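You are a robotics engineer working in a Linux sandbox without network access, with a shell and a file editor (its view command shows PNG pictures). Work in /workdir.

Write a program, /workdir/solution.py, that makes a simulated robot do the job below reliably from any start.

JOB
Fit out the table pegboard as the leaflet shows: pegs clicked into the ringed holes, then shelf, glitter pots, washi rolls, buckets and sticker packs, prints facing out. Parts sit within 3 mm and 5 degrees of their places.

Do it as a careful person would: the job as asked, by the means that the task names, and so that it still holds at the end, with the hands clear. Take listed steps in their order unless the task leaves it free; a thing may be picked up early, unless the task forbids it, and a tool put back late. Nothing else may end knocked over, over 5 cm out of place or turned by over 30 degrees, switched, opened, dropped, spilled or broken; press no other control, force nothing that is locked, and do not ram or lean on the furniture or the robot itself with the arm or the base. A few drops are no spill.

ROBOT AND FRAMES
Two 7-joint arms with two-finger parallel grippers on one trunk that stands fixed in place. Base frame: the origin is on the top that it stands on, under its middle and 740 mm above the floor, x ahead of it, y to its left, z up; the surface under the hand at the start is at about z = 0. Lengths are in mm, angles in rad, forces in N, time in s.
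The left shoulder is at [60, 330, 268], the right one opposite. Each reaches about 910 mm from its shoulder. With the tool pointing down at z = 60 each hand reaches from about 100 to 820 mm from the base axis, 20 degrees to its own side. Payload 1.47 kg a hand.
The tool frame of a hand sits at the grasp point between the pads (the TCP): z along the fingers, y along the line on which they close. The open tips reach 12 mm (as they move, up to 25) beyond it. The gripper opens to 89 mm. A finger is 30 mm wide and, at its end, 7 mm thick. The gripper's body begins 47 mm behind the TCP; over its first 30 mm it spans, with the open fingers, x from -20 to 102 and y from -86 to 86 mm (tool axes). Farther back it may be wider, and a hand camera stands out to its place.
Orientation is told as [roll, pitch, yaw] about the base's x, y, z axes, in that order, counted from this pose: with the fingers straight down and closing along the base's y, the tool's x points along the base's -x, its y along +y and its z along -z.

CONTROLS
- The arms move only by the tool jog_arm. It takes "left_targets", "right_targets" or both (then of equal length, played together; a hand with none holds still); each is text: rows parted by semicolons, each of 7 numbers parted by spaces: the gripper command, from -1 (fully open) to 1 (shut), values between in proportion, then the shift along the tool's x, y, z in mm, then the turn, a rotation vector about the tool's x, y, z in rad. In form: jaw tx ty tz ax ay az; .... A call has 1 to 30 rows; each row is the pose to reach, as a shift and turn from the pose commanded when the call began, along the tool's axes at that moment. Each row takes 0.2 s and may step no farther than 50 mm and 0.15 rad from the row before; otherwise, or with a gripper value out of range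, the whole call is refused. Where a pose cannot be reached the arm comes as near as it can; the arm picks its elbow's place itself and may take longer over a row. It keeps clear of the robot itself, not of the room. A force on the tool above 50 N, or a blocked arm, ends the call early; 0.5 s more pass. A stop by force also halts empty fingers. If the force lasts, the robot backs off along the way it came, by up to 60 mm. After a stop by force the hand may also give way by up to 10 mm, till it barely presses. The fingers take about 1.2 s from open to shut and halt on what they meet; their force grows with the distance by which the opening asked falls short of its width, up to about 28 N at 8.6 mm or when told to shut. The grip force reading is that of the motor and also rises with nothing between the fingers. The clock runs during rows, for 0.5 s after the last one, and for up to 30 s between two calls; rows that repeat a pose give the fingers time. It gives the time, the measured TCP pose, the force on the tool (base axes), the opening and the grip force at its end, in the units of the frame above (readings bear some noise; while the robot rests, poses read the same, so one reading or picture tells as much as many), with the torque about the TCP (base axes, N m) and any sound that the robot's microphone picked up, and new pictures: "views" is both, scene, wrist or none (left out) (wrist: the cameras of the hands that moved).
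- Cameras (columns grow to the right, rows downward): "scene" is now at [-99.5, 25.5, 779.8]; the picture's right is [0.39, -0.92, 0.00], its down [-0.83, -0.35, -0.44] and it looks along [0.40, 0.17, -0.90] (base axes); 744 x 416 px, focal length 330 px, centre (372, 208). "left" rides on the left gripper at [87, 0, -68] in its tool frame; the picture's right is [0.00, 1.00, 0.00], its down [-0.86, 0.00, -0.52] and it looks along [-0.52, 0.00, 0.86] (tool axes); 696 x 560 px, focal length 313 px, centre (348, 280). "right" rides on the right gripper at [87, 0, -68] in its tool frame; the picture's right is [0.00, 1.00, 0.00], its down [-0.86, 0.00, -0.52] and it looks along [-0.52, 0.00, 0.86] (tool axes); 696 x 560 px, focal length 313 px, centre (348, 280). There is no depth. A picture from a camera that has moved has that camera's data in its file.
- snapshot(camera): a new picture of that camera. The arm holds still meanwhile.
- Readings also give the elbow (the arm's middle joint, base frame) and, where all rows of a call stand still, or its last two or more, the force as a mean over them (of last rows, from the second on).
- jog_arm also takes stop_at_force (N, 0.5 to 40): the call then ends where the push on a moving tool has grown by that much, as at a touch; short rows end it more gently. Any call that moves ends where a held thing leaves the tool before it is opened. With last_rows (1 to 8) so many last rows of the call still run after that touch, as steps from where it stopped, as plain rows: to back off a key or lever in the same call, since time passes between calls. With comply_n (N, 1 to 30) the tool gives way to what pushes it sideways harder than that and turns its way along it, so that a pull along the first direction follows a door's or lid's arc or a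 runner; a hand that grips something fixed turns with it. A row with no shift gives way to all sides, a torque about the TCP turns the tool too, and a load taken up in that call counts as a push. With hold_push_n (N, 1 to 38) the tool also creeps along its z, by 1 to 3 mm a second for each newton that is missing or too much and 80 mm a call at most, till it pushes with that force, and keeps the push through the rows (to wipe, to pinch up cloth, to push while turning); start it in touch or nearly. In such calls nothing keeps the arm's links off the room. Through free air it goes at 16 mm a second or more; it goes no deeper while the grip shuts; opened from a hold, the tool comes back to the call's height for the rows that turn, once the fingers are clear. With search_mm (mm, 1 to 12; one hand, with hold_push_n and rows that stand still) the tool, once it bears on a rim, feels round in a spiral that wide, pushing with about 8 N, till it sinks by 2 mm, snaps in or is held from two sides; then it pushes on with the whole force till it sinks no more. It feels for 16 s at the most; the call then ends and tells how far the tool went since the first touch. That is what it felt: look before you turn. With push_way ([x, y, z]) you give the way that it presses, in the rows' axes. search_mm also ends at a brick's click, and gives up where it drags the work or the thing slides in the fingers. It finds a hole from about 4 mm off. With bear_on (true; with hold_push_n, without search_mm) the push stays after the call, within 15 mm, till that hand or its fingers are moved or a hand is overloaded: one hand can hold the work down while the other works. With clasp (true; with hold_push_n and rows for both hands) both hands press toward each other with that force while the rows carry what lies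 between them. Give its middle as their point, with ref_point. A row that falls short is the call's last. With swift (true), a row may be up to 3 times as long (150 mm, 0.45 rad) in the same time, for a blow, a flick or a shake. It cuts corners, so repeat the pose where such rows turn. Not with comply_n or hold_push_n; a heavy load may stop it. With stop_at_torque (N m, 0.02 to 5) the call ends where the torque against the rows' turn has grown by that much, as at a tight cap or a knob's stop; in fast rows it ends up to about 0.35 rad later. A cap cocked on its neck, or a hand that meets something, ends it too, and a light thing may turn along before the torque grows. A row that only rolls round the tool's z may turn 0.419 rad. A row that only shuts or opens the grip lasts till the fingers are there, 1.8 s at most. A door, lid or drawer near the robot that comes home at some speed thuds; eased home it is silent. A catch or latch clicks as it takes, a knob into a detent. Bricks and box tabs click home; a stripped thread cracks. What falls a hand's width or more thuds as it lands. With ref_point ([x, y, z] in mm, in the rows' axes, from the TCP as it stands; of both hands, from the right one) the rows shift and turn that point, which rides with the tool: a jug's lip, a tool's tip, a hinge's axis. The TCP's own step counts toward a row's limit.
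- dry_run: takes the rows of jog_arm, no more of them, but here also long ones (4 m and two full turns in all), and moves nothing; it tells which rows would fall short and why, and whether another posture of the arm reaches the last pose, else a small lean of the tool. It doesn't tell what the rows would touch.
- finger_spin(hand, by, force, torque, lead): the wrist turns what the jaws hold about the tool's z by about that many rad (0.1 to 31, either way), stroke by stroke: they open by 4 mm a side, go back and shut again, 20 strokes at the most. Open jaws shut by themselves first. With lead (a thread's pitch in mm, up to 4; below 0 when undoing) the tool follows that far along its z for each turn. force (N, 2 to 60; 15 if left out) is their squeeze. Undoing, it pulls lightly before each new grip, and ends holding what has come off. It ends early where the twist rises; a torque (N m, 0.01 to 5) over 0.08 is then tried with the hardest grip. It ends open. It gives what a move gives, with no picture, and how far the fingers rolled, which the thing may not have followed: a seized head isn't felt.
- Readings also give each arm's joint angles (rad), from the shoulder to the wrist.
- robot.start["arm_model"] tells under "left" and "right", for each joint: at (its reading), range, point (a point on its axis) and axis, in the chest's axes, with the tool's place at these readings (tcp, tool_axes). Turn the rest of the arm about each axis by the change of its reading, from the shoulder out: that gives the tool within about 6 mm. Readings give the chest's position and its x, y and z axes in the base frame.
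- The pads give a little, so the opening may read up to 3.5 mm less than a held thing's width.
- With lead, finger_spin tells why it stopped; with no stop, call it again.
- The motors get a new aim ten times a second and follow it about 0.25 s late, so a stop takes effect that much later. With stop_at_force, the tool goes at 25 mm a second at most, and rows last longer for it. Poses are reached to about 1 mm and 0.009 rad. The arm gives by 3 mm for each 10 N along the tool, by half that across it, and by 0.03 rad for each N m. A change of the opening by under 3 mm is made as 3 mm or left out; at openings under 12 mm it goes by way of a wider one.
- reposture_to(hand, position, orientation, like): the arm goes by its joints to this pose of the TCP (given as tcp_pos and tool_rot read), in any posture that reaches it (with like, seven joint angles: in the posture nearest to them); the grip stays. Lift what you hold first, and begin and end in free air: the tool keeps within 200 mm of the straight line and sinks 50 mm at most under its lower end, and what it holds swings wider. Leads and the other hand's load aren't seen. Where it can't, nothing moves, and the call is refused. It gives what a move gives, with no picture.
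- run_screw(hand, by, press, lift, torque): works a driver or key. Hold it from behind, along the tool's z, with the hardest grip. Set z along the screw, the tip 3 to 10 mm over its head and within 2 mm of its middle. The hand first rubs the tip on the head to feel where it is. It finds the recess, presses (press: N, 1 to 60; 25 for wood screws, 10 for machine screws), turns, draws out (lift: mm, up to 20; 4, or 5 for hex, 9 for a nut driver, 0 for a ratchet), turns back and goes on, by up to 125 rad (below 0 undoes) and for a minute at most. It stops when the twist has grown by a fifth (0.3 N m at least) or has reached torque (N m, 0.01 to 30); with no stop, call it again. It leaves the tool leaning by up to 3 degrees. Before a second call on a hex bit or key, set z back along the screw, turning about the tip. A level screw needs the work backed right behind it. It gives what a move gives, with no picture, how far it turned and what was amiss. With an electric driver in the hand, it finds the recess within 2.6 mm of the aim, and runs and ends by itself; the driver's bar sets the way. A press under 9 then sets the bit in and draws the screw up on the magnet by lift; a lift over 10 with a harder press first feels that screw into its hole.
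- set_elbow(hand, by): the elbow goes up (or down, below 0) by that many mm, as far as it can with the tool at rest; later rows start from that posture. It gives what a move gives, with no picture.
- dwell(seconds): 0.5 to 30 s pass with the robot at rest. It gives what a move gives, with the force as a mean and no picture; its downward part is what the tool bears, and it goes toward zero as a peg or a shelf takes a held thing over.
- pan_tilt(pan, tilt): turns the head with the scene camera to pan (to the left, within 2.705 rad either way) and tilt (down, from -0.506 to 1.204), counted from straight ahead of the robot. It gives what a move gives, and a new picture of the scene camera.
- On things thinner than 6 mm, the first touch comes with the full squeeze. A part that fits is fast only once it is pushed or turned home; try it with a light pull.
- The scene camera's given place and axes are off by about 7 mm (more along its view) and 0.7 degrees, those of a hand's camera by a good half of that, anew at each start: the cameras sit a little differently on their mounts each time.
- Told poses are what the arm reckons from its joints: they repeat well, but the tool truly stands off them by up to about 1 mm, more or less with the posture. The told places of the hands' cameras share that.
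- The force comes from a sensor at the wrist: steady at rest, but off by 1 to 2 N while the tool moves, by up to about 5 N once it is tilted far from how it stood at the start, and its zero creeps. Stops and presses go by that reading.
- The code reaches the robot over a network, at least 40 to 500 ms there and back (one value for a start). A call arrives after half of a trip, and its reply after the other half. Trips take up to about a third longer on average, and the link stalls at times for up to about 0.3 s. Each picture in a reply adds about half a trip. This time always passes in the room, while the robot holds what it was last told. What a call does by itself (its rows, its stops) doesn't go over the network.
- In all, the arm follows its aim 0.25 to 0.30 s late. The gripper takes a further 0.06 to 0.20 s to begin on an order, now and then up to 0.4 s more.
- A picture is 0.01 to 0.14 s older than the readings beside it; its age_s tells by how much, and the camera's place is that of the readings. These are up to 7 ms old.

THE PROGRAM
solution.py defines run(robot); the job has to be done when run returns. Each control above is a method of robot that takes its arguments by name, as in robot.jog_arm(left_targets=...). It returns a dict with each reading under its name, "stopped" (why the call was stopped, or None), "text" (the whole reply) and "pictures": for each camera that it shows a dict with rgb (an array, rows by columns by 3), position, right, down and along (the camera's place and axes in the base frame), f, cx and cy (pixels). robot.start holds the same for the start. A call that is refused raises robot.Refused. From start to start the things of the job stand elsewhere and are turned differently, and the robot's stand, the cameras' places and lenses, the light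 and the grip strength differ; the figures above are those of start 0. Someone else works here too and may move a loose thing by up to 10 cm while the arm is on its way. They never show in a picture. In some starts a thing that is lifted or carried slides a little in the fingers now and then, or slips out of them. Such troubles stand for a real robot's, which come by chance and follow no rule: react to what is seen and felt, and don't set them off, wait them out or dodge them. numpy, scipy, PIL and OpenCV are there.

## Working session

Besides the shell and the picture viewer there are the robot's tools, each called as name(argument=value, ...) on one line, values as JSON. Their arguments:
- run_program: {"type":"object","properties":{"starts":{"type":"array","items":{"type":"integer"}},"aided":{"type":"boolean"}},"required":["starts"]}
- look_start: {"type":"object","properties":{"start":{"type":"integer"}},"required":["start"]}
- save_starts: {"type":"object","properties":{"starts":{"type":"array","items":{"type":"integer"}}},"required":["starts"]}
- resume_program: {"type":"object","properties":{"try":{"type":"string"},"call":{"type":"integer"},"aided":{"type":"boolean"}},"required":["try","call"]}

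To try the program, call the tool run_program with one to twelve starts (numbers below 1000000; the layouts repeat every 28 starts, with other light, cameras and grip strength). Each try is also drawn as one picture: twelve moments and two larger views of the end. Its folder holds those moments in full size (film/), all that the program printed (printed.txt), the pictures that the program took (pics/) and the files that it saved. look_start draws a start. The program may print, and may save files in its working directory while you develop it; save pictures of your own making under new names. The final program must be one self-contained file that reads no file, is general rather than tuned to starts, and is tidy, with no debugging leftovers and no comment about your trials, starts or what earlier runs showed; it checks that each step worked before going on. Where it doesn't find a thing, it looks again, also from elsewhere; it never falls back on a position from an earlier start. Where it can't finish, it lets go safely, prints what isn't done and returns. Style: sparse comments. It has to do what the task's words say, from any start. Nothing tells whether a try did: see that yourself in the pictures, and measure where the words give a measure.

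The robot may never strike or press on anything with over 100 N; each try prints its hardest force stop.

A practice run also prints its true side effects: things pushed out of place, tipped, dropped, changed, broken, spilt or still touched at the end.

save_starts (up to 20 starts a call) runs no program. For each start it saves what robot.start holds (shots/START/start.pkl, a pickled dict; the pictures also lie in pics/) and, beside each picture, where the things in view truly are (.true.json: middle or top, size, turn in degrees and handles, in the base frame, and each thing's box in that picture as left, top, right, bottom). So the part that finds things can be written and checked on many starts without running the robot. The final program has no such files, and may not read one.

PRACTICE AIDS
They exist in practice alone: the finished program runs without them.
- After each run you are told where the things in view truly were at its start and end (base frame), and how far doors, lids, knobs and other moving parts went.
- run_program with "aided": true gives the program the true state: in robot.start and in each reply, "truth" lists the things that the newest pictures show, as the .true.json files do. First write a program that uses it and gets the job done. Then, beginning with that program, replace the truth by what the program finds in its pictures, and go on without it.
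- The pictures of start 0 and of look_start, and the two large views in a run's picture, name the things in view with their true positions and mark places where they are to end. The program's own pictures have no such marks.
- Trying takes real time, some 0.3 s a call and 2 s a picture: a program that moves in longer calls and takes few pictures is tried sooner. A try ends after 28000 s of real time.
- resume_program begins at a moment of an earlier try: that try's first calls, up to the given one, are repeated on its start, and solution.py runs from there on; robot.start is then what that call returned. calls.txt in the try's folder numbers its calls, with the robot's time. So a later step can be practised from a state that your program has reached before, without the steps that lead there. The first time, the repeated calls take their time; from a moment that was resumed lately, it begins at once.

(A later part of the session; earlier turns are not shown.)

```bash
cd /workdir && for s in 283 277; do n=$(grep -n 'met something glide' runs/035_start$s/log.txt | head -1 | cut -d: -f1); sed -n "$((n-7)),$((n+3))p" runs/035_start$s/log.txt | sed 's/\([0-9]\.[0-9][0-9]\)[0-9]*/\1/g' | cut -c1-380; echo; done
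```

```text
>>>  place t944 #441 cost 5.0
#442 jog_arm {'left_targets': 20} t=949.0 [] l:[322.4, 4.9, 109.9] F[-0.3, 0.0, -0.8] w43.5 q[-1.0, 1.07, 1.40, 2.57, -0.24, 0.46, -2.13]
#443 reposture_to {'hand': 'left', 'position': [322.70, 5.13, 109.90], 'orientation': [-0.70, 0.69, 0.18], 'like': [-0.91, 0.68, 1.43, 2.54, 0.54, 0.53, -2.70]} t=950.5 [] l:[322.8, 5.0, 109.4] F[-0.1, -0.1, -0.7] w43.5 q[-0.92, 0.71, 1.43, 2.55, 0.48, 0.52, -2.65]
#444 jog_arm {'left_targets': 13} t=953.7 [] l:[411.5, 136.3, 128.2] F[-0.4, -0.2, -0.6] w43.5 q[-1.56, 1.22, 1.53, 2.78, 1.18, 0.07, -2.57]
#445 reposture_to {'hand': 'left', 'position': [412.55, 135.72, 127.96], 'orientation': [0.31, 1.27, 2.23], 'like': [-1.51, 0.70, 1.50, 2.73, 1.56, 0.55, -2.75]} t=955.1 [] l:[413.1, 136.3, 128.0] F[-0.2, -0.1, -0.5] w43.5 q[-1.51, 0.68, 1.50, 2.72, 1.55, 0.56, -2.74]
#446 jog_arm {'left_targets': 14} t=957.5 ['stops so far: 1', "stopped in row 6 (left hand): the arm was blocked (arm near the robot's body); the commanded pose is now the measured one"] l:[430.2, 192.7, 120.3] F[-0.6, -0.2, -0.4] w43.5 q[-1.16, 0.00, 1.04, 2.84, 1.99, 1.17, -2.52]
#447 jog_arm {'left_targets': 4} t=958.9 ['stops so far: 1'] l:[423.3, 164.0, 124.5] F[0.0, -0.2, -0.6] w43.5 q[-1.12, 0.06, 1.05, 2.79, 1.87, 1.15, -2.62]
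>>>   !trouble the left arm met something glide
>>>   !trouble the left arm met something fail
#448 dwell {'seconds': 1.0} t=960.5 ['stops so far: 1'] 
>>>  place t960 #448 cost 5.6

>>>  place t2467 #1018 cost 1.5
#1019 jog_arm {'right_targets': 14} t=2471.1 [] r:[427.2, -80.1, 321.3] F[0.0, -0.5, -0.6] w4.1 q[-0.75, 0.52, 1.85, 1.82, -0.76, 1.70, -0.34]
#1020 jog_arm {'right_targets': 5, 'stop_at_force': 10.0} t=2473.7 [] r:[433.1, -48.6, 336.4] F[0.2, -0.1, -0.2] w4.1 q[-0.69, 0.51, 1.83, 1.77, -0.77, 1.64, -0.34]
#1021 dwell {'seconds': 0.5} t=2474.9 [] 
#1022 snapshot {'camera': 'right'} t=None ['taken'] 
#1023 jog_arm {'left_targets': 30} t=2487.5 ['stops so far: 1', "stopped in row 30 (left hand): the arm was blocked (arm near the robot's body); the commanded pose is now the measured one"] l:[90.0, 245.0, 383.3] F[-1.4, -0.2, -0.3] w88.7 q[0.78, -0.14, 0.24, 2.29, 0.07, 2.63, 0.15]
#1024 jog_arm {'left_targets': 2} t=2488.8 ['stops so far: 1'] l:[81.7, 232.0, 378.5] F[-1.2, -0.2, -0.5] w88.7 q[0.75, -0.20, 0.24, 2.25, 0.15, 2.57, 0.25]
>>>   !trouble the left arm met something glide
#1025 jog_arm {'left_targets': 26} t=2496.3 ['stops so far: 1'] l:[333.0, -67.9, 377.0] F[-1.4, -0.6, -0.6] w88.7 q[0.93, -0.26, 0.32, 2.13, -0.87, 1.08, -0.60]
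#1026 dwell {'seconds': 0.5} t=2497.5 ['stops so far: 1'] 
#1027 snapshot {'camera': 'left'} t=None ['taken'] 
```

```bash
cd /workdir && cat build.sh && wc -l parts/*.py && cat parts/90_job.py
```

```text
#!/bin/bash
# build.sh [dev file]: parts -> solution.py (and tmp/lib.py, the plain parts for offline tools)
cd /workdir; cat parts/*.py > solution.py; cp solution.py tmp/lib.py
if [ -n "$1" ]; then cat dev/common.py "$@" >> solution.py; fi
python3 -m py_compile solution.py
   104 parts/10_geom.py
   202 parts/20_arm.py
   338 parts/30_rig.py
   131 parts/40_shapes.py
   186 parts/45_kinds.py
   315 parts/50_sight.py
   194 parts/60_eyes.py
   270 parts/70_stock.py
   177 parts/75_hunt.py
   232 parts/80_plan.py
   478 parts/90_job.py
  2627 total


# ---------------------------------------------------------------- the job

Hold = namedtuple("Hold", "hand part grasp")
STEADY = np.array([1.5, 0.8, 1.5, 0.01, 0.02, 0.01])
SLIDING = np.array([4, 0.5, 4, 0.012, 0.12, 0.012])
HANGING = np.array([4, 1.5, 1.5, 0.05, 0.05, 0.07])
DROOPING = np.array([6, 3, 4, 0.1, 0.1, 0.1])
TIPPED = np.array([7, 7, 3, 0.3, 0.3, 1.5])
TOUCH, SQUEEZE, NUDGE, CLICK, PRESS = 6.0, 12.0, 9.0, 18.0, 26.0
PECKS = np.vstack([0 * Z, 1.6 * ring_of(6), 3.0 * ring_of(12)])
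THREADS = [0 * Y, 2.5 * Y, -2.5 * Y, 2.5 * Z, -2.5 * Z]


class Job:
    def __init__(self, robot):
        self.rig = Rig(robot)
        self.eyes = Eyes(self.rig)
        self.stock = Stock(self.rig, self.eyes)
        self.planner = Planner(self.rig, self.stock)
        self.hold = None

    # ---- holding

    def keep(self, hand, part, grasp):
        self.hold = Hold(hand, part, grasp)
        self.rig.load[hand] = placed(inv(grasp.pose), part.kind.load)
        part.socket, part.hung, part.fallen = None, False, False
        self.stock.note(part, None)

    def held_pose(self):
        return self.rig.tool(self.hold.hand) @ inv(self.hold.grasp.pose)

    def grips(self, hand, grasp):
        return max(grasp.width - 4.5, 0.8) < self.rig.opening(hand) < grasp.width + 3.5

    def assure(self):
        if not self.grips(self.hold.hand, self.hold.grasp):
            raise Trouble("it slipped out of the fingers")

    def let_go(self):
        self.assure()
        hand, part, grasp = self.hold
        self.stock.note(part, self.held_pose())
        self.rig.jog(hand, opening=grasp.gape, rest=3)
        self.hold, self.rig.load[hand] = None, NO_LOAD

    def draw_back(self, hand, distance):
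        path = [back(self.rig.tool(hand), distance)]
        self.rig.give_room(hand, path)
        self.rig.jog(hand, path, step=12)

    def leave(self):
        """Lets go of a part that rests on the table, and draws back."""
        hand, part, _ = self.hold
        self.let_go()
        part.fallen = True
        self.draw_back(hand, APPROACH)

    def lose(self, part, position):
        part.last_seen, part.socket, part.doubted = position, None, []
        part.fallen, part.hung, part.done = True, False, False
        self.stock.note(part, None)

    def recover(self):
        """After a trouble: a part that has left the fingers is on its place, if it was near, or else on the table."""
        self.rig.call("dwell", seconds=1.0)
        if self.hold and not self.grips(self.hold.hand, self.hold.grasp):
            (hand, part, grasp), pose = self.hold, self.held_pose()
            self.hold, self.rig.load[hand] = None, NO_LOAD
            self.lose(part, pose[:3, 3])
            if gap(pose, self.stock.goal(part))[0] < 45:
                part.hung, part.fallen = True, False
                self.stock.note(part, self.stock.goal(part))
                self.rig.jog(hand, opening=grasp.gape, rest=2)
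                self.feel(hand, [back(self.rig.tool(hand), 40)])

    # ---- going up to things

    def fail(self, hand, T, why):
        self.planner.failed.append((hand, T))
        raise Trouble(why)

    def approach(self, move, opening=None, alone=True):
        if alone:
            self.rig.make_way(move.hand)
        if opening is not None:
            self.rig.jog(move.hand, opening=opening)
        try:
            self.rig.travel(move.hand, move.first, move.path[0])
        except Trouble as trouble:
            self.fail(move.hand, move.path[0], str(trouble))

    def clear_for(self, hand, part, grasp, path, margin=-0.5):
        """Makes sure that the hand can go along a path, if need be by parking the other."""
        rig, balls = self.rig, hand_balls(grasp.gape)
        if rig.hand_room(line(path), balls, [part.name]).min() < margin:
            raise Trouble("the way to it is not clear")
        rig.give_room(hand, path, balls)
        if not rig.can_follow(hand, path, balls, -6):
            self.fail(hand, path[0], "the arm can't follow")

    def feel(self, hand, path, force=TOUCH):
        """Goes along a path and tells whether something stopped it; the last bit is a move of its own, which makes it exact."""
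        *way, before, end = [self.rig.tool(hand), *path]
        nearly = blend(end, before, min(4 / (gap(before, end)[0] + 0.1), 0.5))
        legs = [*way, before, nearly][1:], [end]
        return any(self.rig.jog(hand, leg, step=12, rest=1, stop_at_force=force) for leg in legs) or gap(self.rig.tool(hand), end)[0] > 3

    def seize(self, hand, grasp, before, at):
        rig = self.rig
        if not self.feel(hand, [blend(at, before, 0.66), at]) or gap(rig.tool(hand), at)[0] < (3 if grasp.cost < MAKESHIFT else 5):
            rig.jog(hand, opening=grasp.width - SQUEEZE, rest=3)
            if self.grips(hand, grasp):
                return
        rig.jog(hand, opening=grasp.gape, rest=2)
        rig.jog(hand, [before], step=15)
        self.fail(hand, at, "the fingers missed it")

    # ---- looking at the work

    def watch(self, hand, part, pose, twice=True):
        """Views of a part at the fingers by this hand and the other; and what takes true poses to those this arm tells."""
        solids = self.rig.room(("floors", "surroundings", part.name))
        points = apply(pose, part.kind.edges[::len(part.kind.edges) // 12, :3])
        views = [self.eyes.view(hand), twice and self.eyes.look_across(hand, points, solids)]
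        views = list(filter(None, views))
        errors = [self.eyes.anchor(view, self.stock.hiders(part) + part.kind.at(pose)) for view in views]
        return views, errors[0]

    def measure(self, views, error):
        """Finds how the part lies in the fingers."""
        self.assure()
        hand, part, grasp = self.hold
        tool, swing = inv(error) @ self.rig.tool(hand), 1 if part.misses or part.kind in (PEG, SHELF, PACK) else 0.25
        spreads = STEADY, SLIDING * (1, 1, 1, 1, swing, 1), SLIDING * (3, 1, 3, 1, 2 * swing, 1)
        hiders = self.stock.hiders() + self.rig.solids["board"]
        pose = retrace(part.kind, part.colour, tool @ inv(grasp.pose), views, spreads, tool, hiders)
        if part.kind is SHELF:
            slid = [relocate(SHELF, part.colour, pose @ shift(x * X), views, SLIDING * (2, 1, 2, 1, 1, 1), tool, hiders)[1] for x in both(30, 60)]
            scores = outline_score(SHELF, np.array([pose, *slid]), views, hiders)
            if scores.max() > max(scores[0] + 0.1, 0.4):
                pose = slid[scores.argmax() - 1]
        self.keep(hand, part, grasp._replace(pose=inv(pose) @ tool))

    def slid(self, view, error):
        hand, part, grasp = self.hold
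        tool = inv(error) @ self.rig.tool(hand)
        pose = fit(part.kind, tool @ inv(grasp.pose), [view], SLIDING / 8, tool, (1.5, 1, 0.8))
        likely, other = relocate(part.kind, part.colour, pose, [view], SLIDING, tool)
        distance, angle = gap(part.kind.aligned(other, pose), pose)
        return distance > 2.5 or angle > 3 * DEG or likely > likeness(part.kind, part.colour, pose[None], [view])[0] + 0.08

    def examine(self):
        """Looks at the held part, a peg only where in doubt; returns what takes true poses to those that the arm tells."""
        hand, part, _ = self.hold
        if part.kind is PEG and not part.misses:
            (view,), error = self.watch(hand, part, self.held_pose(), False)
            if not self.slid(view, error):
                return error
        views, error = self.watch(hand, part, self.held_pose())
        self.measure(views, error)
        if part.kind is POT and self.stock.shelf.hung:
            shelf, hiders = self.stock.shelf, self.stock.hiders(self.stock.shelf) + POT.at(self.held_pose())
            seen = fit(SHELF, shelf.pose, views, (1, 1, 0.3, 0.004, 0.004, 0.004), shelf.pose, (2, 1.2, 0.8), hiders)
            self.stock.note(shelf, seen)
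        return error

    def check(self, part, views):
        """Finds a part on the board and, save for a peg, judges whether it is in its place; False where it is not to be seen."""
        stock, goal = self.stock, self.stock.goal(part)
        spread = DROOPING if part.kind is PEG else HANGING
        likely, pose = relocate(part.kind, part.colour, part.pose, views, spread, self.eyes.board, stock.hiders(part))
        part.done = False
        if likely < part.kind.sure - 0.15:
            return False
        if part.kind is POT and relocate(POT, part.colour, goal @ ON_SIDE, views, TIPPED, solids=stock.hiders(part), count=2500)[0] > likely + 0.04:
            return False
        stock.note(part, part.kind.aligned(pose, goal))
        if part.kind is PEG:
            return True
        miss, angle = (part.pose - goal)[:3, 3] @ self.eyes.board[:3, :3], gap(part.pose, goal)[1]
        limits, turned = ((4, 4, 3), 6) if part.kind is POT else ((2.1, 3, 3), 3.4) if part.mends < 2 else ((2.8, 3, 3), 4.6)
        part.done, part.trouble = (abs(miss) < limits).all() and angle < turned * DEG, "it is off its place"
        return True

    # ---- the steps

    def pick(self, part, plan):
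        rig, stock, hand, grasp = self.rig, self.stock, plan.hand, plan.grasp
        self.approach(plan.move, grasp.gape)
        views = list(filter(None, [self.eyes.view(hand), part.socket is None and self.eyes.look_beside(hand)]))
        if not stock.confirm(part, views):
            if part.fallen or part.kind is PEG or not stock.find(part, views, part.pose[:3, 3], 130, 0.08):
                stock.doubt(part)
                stock.seek(part)
            raise Trouble("it was not where it had been")
        stock.review(views, part.fallen)
        before, at, lifted = path = self.planner.pick_paths(part, grasp)[plan.move.index]
        self.clear_for(hand, part, grasp, path, BRUSH - 1 if part.fallen else -0.5)
        stock.doubt(part)
        self.seize(hand, grasp, before, at)
        snag = 4 if part.fallen else BUMP
        self.keep(hand, part, grasp)
        if rig.jog(hand, [blend(at, lifted, 0.3)], step=4, stop_at_force=snag):
            self.assure()
            rig.jog(hand, [at], step=4)
            self.leave()
            self.fail(hand, at, "it is caught")
        if rig.jog(hand, [lifted], step=15):
            raise Trouble(rig.now["stopped"])

    def slide(self, part, move):
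        rig, hand, (before, start, end, _) = self.rig, move.hand, move.path
        self.approach(move, 0)
        self.planner.failed.append((hand, start))
        self.lose(part, (part.pose + end - start)[:3, 3])
        self.feel(hand, [blend(start, before, 0.4), shift(3 * Z) @ start], 4)
        tool = rig.tool(hand)
        if gap(tool, start)[0] < 9:
            rig.jog(hand, [tool] * 5 + [shift((end - start)[:3, 3]) @ tool], step=4, hold_push_n=4, push_way=(-tool[2, :3]).tolist())
            rig.jog(hand, [shift(5 * Z) @ rig.tool(hand)], step=4)
        self.feel(hand, [back(rig.tool(hand), 40)])

    def place(self, move):
        hand, part, _ = self.hold
        self.approach(move)
        path = self.examine() @ self.planner.place_paths(part, self.hold.grasp)[move.index]
        distance, angle = gap(path[0], self.rig.tool(hand))
        if distance < 12 and angle < 8 * DEG:
            self.put_on(path)

    def put_on(self, path):
        rig, (hand, part, grasp) = self.rig, self.hold
        self.clear_for(hand, part, grasp, path)
        clicks = rig.clicks
        {PEG: self.seat, POT: self.peck}.get(part.kind, self.thread)(hand, *path[:-1])
        self.let_go()
        self.stock.note(part, self.stock.goal(part))
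        part.hung = True
        self.draw_back(hand, WITHDRAW)
        if part.kind is PEG:
            part.done, part.trouble = rig.clicks > clicks, "it has not clicked in"
        else:
            self.check(part, self.watch(hand, part, part.pose)[0])

    def back_out(self, hand, path, why):
        self.assure()
        self.hold.part.misses += 1
        self.rig.give_room(hand, path)
        self.rig.jog(hand, path, step=8)
        raise Trouble(why)

    def push(self, hand, force):
        """Pushes straight at the board and lets up. The arm yields aslant; a side force from that would jam a peg."""
        rig, inward, tool = self.rig, self.eyes.board[:3, 0], self.rig.tool(hand)
        way = unit(give(hand, rig.joints(hand), force * inward) + 3 * inward)
        rig.jog(hand, rest=15, hold_push_n=force * way @ inward, push_way=(way @ tool[:3, :3]).tolist())
        reached = rig.tool(hand)
        rig.jog(hand, [shift(give(hand, rig.joints(hand), rig.force(hand))) @ reached], step=3, rest=2)
        return reached

    def seat(self, hand, before, goal):
        """Finds the hole and clicks the peg in; one that is held from the side would slip, and is only set in."""
        rig, inward, clicks = self.rig, self.eyes.board[:3, 0], self.rig.clicks
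        force = CLICK if inward @ goal[:3, 2] > 0.6 else NUDGE
        self.feel(hand, [before, shift(-inward * 21) @ goal])
        self.assure()
        rig.jog(hand, rest=3, hold_push_n=force, search_mm=4, push_way=(inward @ goal[:3, :3]).tolist())
        self.assure()
        if rig.clicks == clicks and 0 < (goal - rig.tool(hand))[:3, 3] @ inward < 10:
            self.push(hand, force + 2)
        if rig.clicks == clicks:
            part = self.hold.part
            part.misses += 1
            error = self.examine()
            short = (inv(error) @ self.held_pose() - self.stock.goal(part))[:3, 3] @ self.eyes.board[:3, :3]
            if short[0] < -11 or norm(short[1:]) > 4:
                self.back_out(hand, [shift(-inward * 30) @ rig.tool(hand)], "the hole was not found")

    def peck(self, hand, *path):
        """Tries spots round the goal till the pot sinks into its recess; in there, it makes up for how far the shelf is off."""
        rig, stock, pot, (*entry, goal), heights = self.rig, self.stock, self.hold.part, path, []
        stray = 0.75 * np.clip((stock.goal(stock.shelf) @ pot.place - stock.goal(pot))[:3, 3], -3, 3) * (1, 1, 0)

        def lower(offset, rise=10):
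            aim, raised = shift(offset) @ goal, shift(rise * Z) @ rig.tool(hand)
            rig.jog(hand, [raised, shift((raised - aim)[2, 3] * Z) @ aim], step=4, rest=1)
            rig.jog(hand, [shift(-10 * Z) @ aim], step=2, rest=1, stop_at_force=2.5)
            self.assure()
            return (rig.tool(hand) - goal)[2, 3]

        for offset in PECKS if not self.feel(hand, entry) else ():
            heights.append(lower(offset))
            deepest, sunk = PECKS[np.argmin(heights)], max(heights) - 7
            if heights[0] < 2.5 or heights[-1] < sunk or heights[-1] > min(heights) + 7 and lower(deepest) < sunk:
                if norm(stray) > 0.6:
                    lower(deepest + stray, 3)
                return
        self.back_out(hand, [shift(20 * Z) @ rig.tool(hand)], "the recess was not found")

    def thread(self, hand, *path):
        """Takes the part in over its peg and lowers it."""
        *entry, goal = path
        for offset in THREADS:
            way = [shift(self.eyes.board[:3, :3] @ offset) @ T for T in entry]
            if not self.feel(hand, way):
                self.feel(hand, [goal], 4)
                return
            self.assure()
            self.rig.jog(hand, way[:1], step=8)
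        self.back_out(hand, entry[:1], "it does not go over the peg")

    def press(self, part, plan):
        """Pushes a peg home with the shut fingers."""
        rig, hand, board, clicks = self.rig, plan.hand, self.eyes.board[:3, :3], self.rig.clicks
        self.approach(plan.move, 0)
        views, error = self.watch(hand, part, part.pose)
        if self.check(part, views) and not self.stock.pressable(part):
            return
        before, home = error @ plan.move.path
        part.mends += 1
        rig.give_room(hand, [before, home])
        touched = self.feel(hand, [before, shift(board[:, 0] * 4) @ home])
        if touched:
            depth, *aside = (self.push(hand, PRESS + 3 * min(part.mends, 3)) - home)[:3, 3] @ board
            part.done = rig.clicks > clicks or part.mends > 1 and -2 < depth < 3 and norm(aside) < 5
        rig.jog(hand, [before], step=12)
        if not touched:
            self.lose(part, part.pose[:3, 3])

    def mend(self, part, plan):
        """Looks closely at a part on the board, and sets it right where it is off."""
        hand, grasp = plan.hand, plan.grasp
        self.approach(plan.move, grasp.gape)
        views, error = self.watch(hand, part, part.pose)
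        if not self.check(part, views):
            return self.lose(part, part.pose[:3, 3])
        if not part.done:
            part.mends += 1
            before, at, raised, *_ = path = error @ self.planner.mend_paths(part, grasp)[plan.move.index]
            self.clear_for(hand, part, grasp, path)
            self.seize(hand, grasp, before, at)
            self.keep(hand, part, grasp)
            self.feel(hand, [raised])
            self.put_on(self.examine() @ self.planner.place_paths(part, self.hold.grasp)[plan.move.index][-3:])

    def hand_over(self, meeting):
        rig, (giver, part, _) = self.rig, self.hold
        taker = OTHER[giver]
        self.approach(meeting.give)
        self.approach(meeting.take, meeting.grasp.gape, alone=False)
        self.measure([self.eyes.view(hand) for hand in HANDS], np.eye(4))
        at = self.held_pose() @ meeting.grasp.pose
        self.seize(taker, meeting.grasp, back(at, APPROACH), at)
        rig.jog(giver, opening=self.hold.grasp.gape, rest=3)
        rig.load[giver] = NO_LOAD
        self.keep(taker, part, meeting.grasp)
        rig.jog(giver, [back(rig.tool(giver), WITHDRAW)], step=15)

    def set_down(self, move):
        hand, part, grasp = self.hold
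        self.approach(move)
        at = self.examine() @ move.path[1] @ inv(grasp.pose) @ self.hold.grasp.pose
        self.rig.give_room(hand, [at])
        self.feel(hand, [shift(30 * Z) @ at, shift(-(LEEWAY + 4) * Z) @ at], 4)
        self.leave()

    def carry_on(self):
        planner, (hand, part, grasp) = self.planner, self.hold
        move = planner.placing(hand, part, grasp)
        if move:
            return self.place(move)
        move = planner.relay(hand, part, grasp, planner.placers(part)) or planner.staging(hand, part, grasp)
        if not move:
            raise Trouble("no way to take it on")
        return (self.hand_over if isinstance(move, Meeting) else self.set_down)(move)

    def uncover(self, part):
        """Draws a part that can't be picked up into the open, or takes up a thing that is in the way."""
        part.shifts += 1
        move = self.planner.sliding(part)
        if move:
            return self.slide(part, move)
        other = self.planner.hindrance(part)
        plan = other and self.planner.setting_aside(other)
        if not plan:
            raise Impasse("the hands can't get at it")
        self.pick(other, plan)

    def fetching(self, part):
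        if part.kind is POT and part.fallen:
            self.stock.orient(part)
        return self.planner.fetching(part)

    def advance(self, part):
        """Takes the part one step nearer to its place."""
        if self.hold:
            return self.carry_on() if self.hold.part is part else self.put_away()
        if part.pose is None:
            return self.stock.seek(part)
        plan = self.planner.mending(part) if part.hung else self.fetching(part)
        if not plan and not part.hung and not part.fallen:
            self.stock.seek(part)
            plan = self.fetching(part)
        if not plan and not part.hung and part.shifts < 8:
            return self.uncover(part)
        if not plan:
            raise Impasse("the hands can't get at it")
        return (self.pick if not part.hung else self.mend if plan.grasp.width else self.press)(part, plan)

    def put_away(self):
        """Frees the hand: the part goes on a free spot, or else straight down."""
        for careful in (True, True, False):
            if self.hold is None:
                return
            try:
                move = careful and self.planner.staging(*self.hold)
                if move:
                    self.set_down(move)
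                elif not careful:
                    hand, height = self.hold.hand, self.held_pose()[2, 3]
                    self.feel(hand, [shift(-height * Z) @ self.rig.tool(hand)])
                    self.hold.part.fallen = True
                    self.let_go()
                    self.rig.jog(hand, [shift(height * Z) @ self.rig.tool(hand)])
            except Trouble:
                self.recover()

    def work_on(self, part, patient):
        enough = min(part.troubles + 5, 15)
        for _ in range(16):
            if part.done or part.troubles >= enough or patient and self.stock.hemmed_in(part):
                break
            try:
                self.advance(part)
            except Trouble as trouble:
                part.troubles, part.trouble = part.troubles + 1, str(trouble)
                self.recover()
                if isinstance(trouble, Impasse):
                    break
        self.put_away()

    def fit_out(self):
        for kind, patient in itertools.product((PEG, SHELF, POT, ROLL, BUCKET, PACK), (True, False, False)):
            for part in self.stock.of(kind):
                if all(need.hung for need in part.needs):
                    self.work_on(part, patient)

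    def inspect(self):
        """Looks over both halves of the board; what seems amiss is no longer taken as done."""
        stock, eyes = self.stock, self.eyes
        for column in (1, 5):
            target = apply(eyes.board, hole(column, 1.4) - 30 * X)
            views = list(filter(None, (eyes.look_from(target, (24, 12, 38), 330, (a, a - 15, a + 15)) for a in (150, 210))))
            for view in views:
                eyes.anchor(view, stock.hiders())
            for part in stock.parts:
                if views and part.done and part.kind is not PEG and abs(part.pose[1, 3] - target[1]) < 2 * PITCH:
                    part.mends = max(part.mends, 2)
                    self.check(part, views)


def run(robot):
    job = Job(robot)
    try:
        job.stock.survey()
        job.fit_out()
        job.inspect()
        job.fit_out()
        for hand in HANDS:
            job.rig.make_way(hand)
    except Trouble as trouble:
        print(f"Stopped: {trouble}.")
    for part in job.stock.parts:
        if not part.done:
            print(f"Not done: {part.name} ({part.trouble}).")
```

```bash
cd /workdir; cat tmp/ed.py
```

```text
def sub(f,a,b,n=1):
    s=open(f).read(); assert s.count(a)>=1,(f,a); open(f,'w').write(s.replace(a,b,n))
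def between(f,a,b,new):
    s=open(f).read(); i=s.index(a); j=s.index(b,i) if b else len(s); open(f,'w').write(s[:i]+new+s[j:])
G,A,R,H,K,V,E,S,U,P,J=('/workdir/parts/'+n+'.py' for n in '10_geom 20_arm 30_rig 40_shapes 45_kinds 50_sight 60_eyes 70_stock 75_hunt 80_plan 90_job'.split())
```

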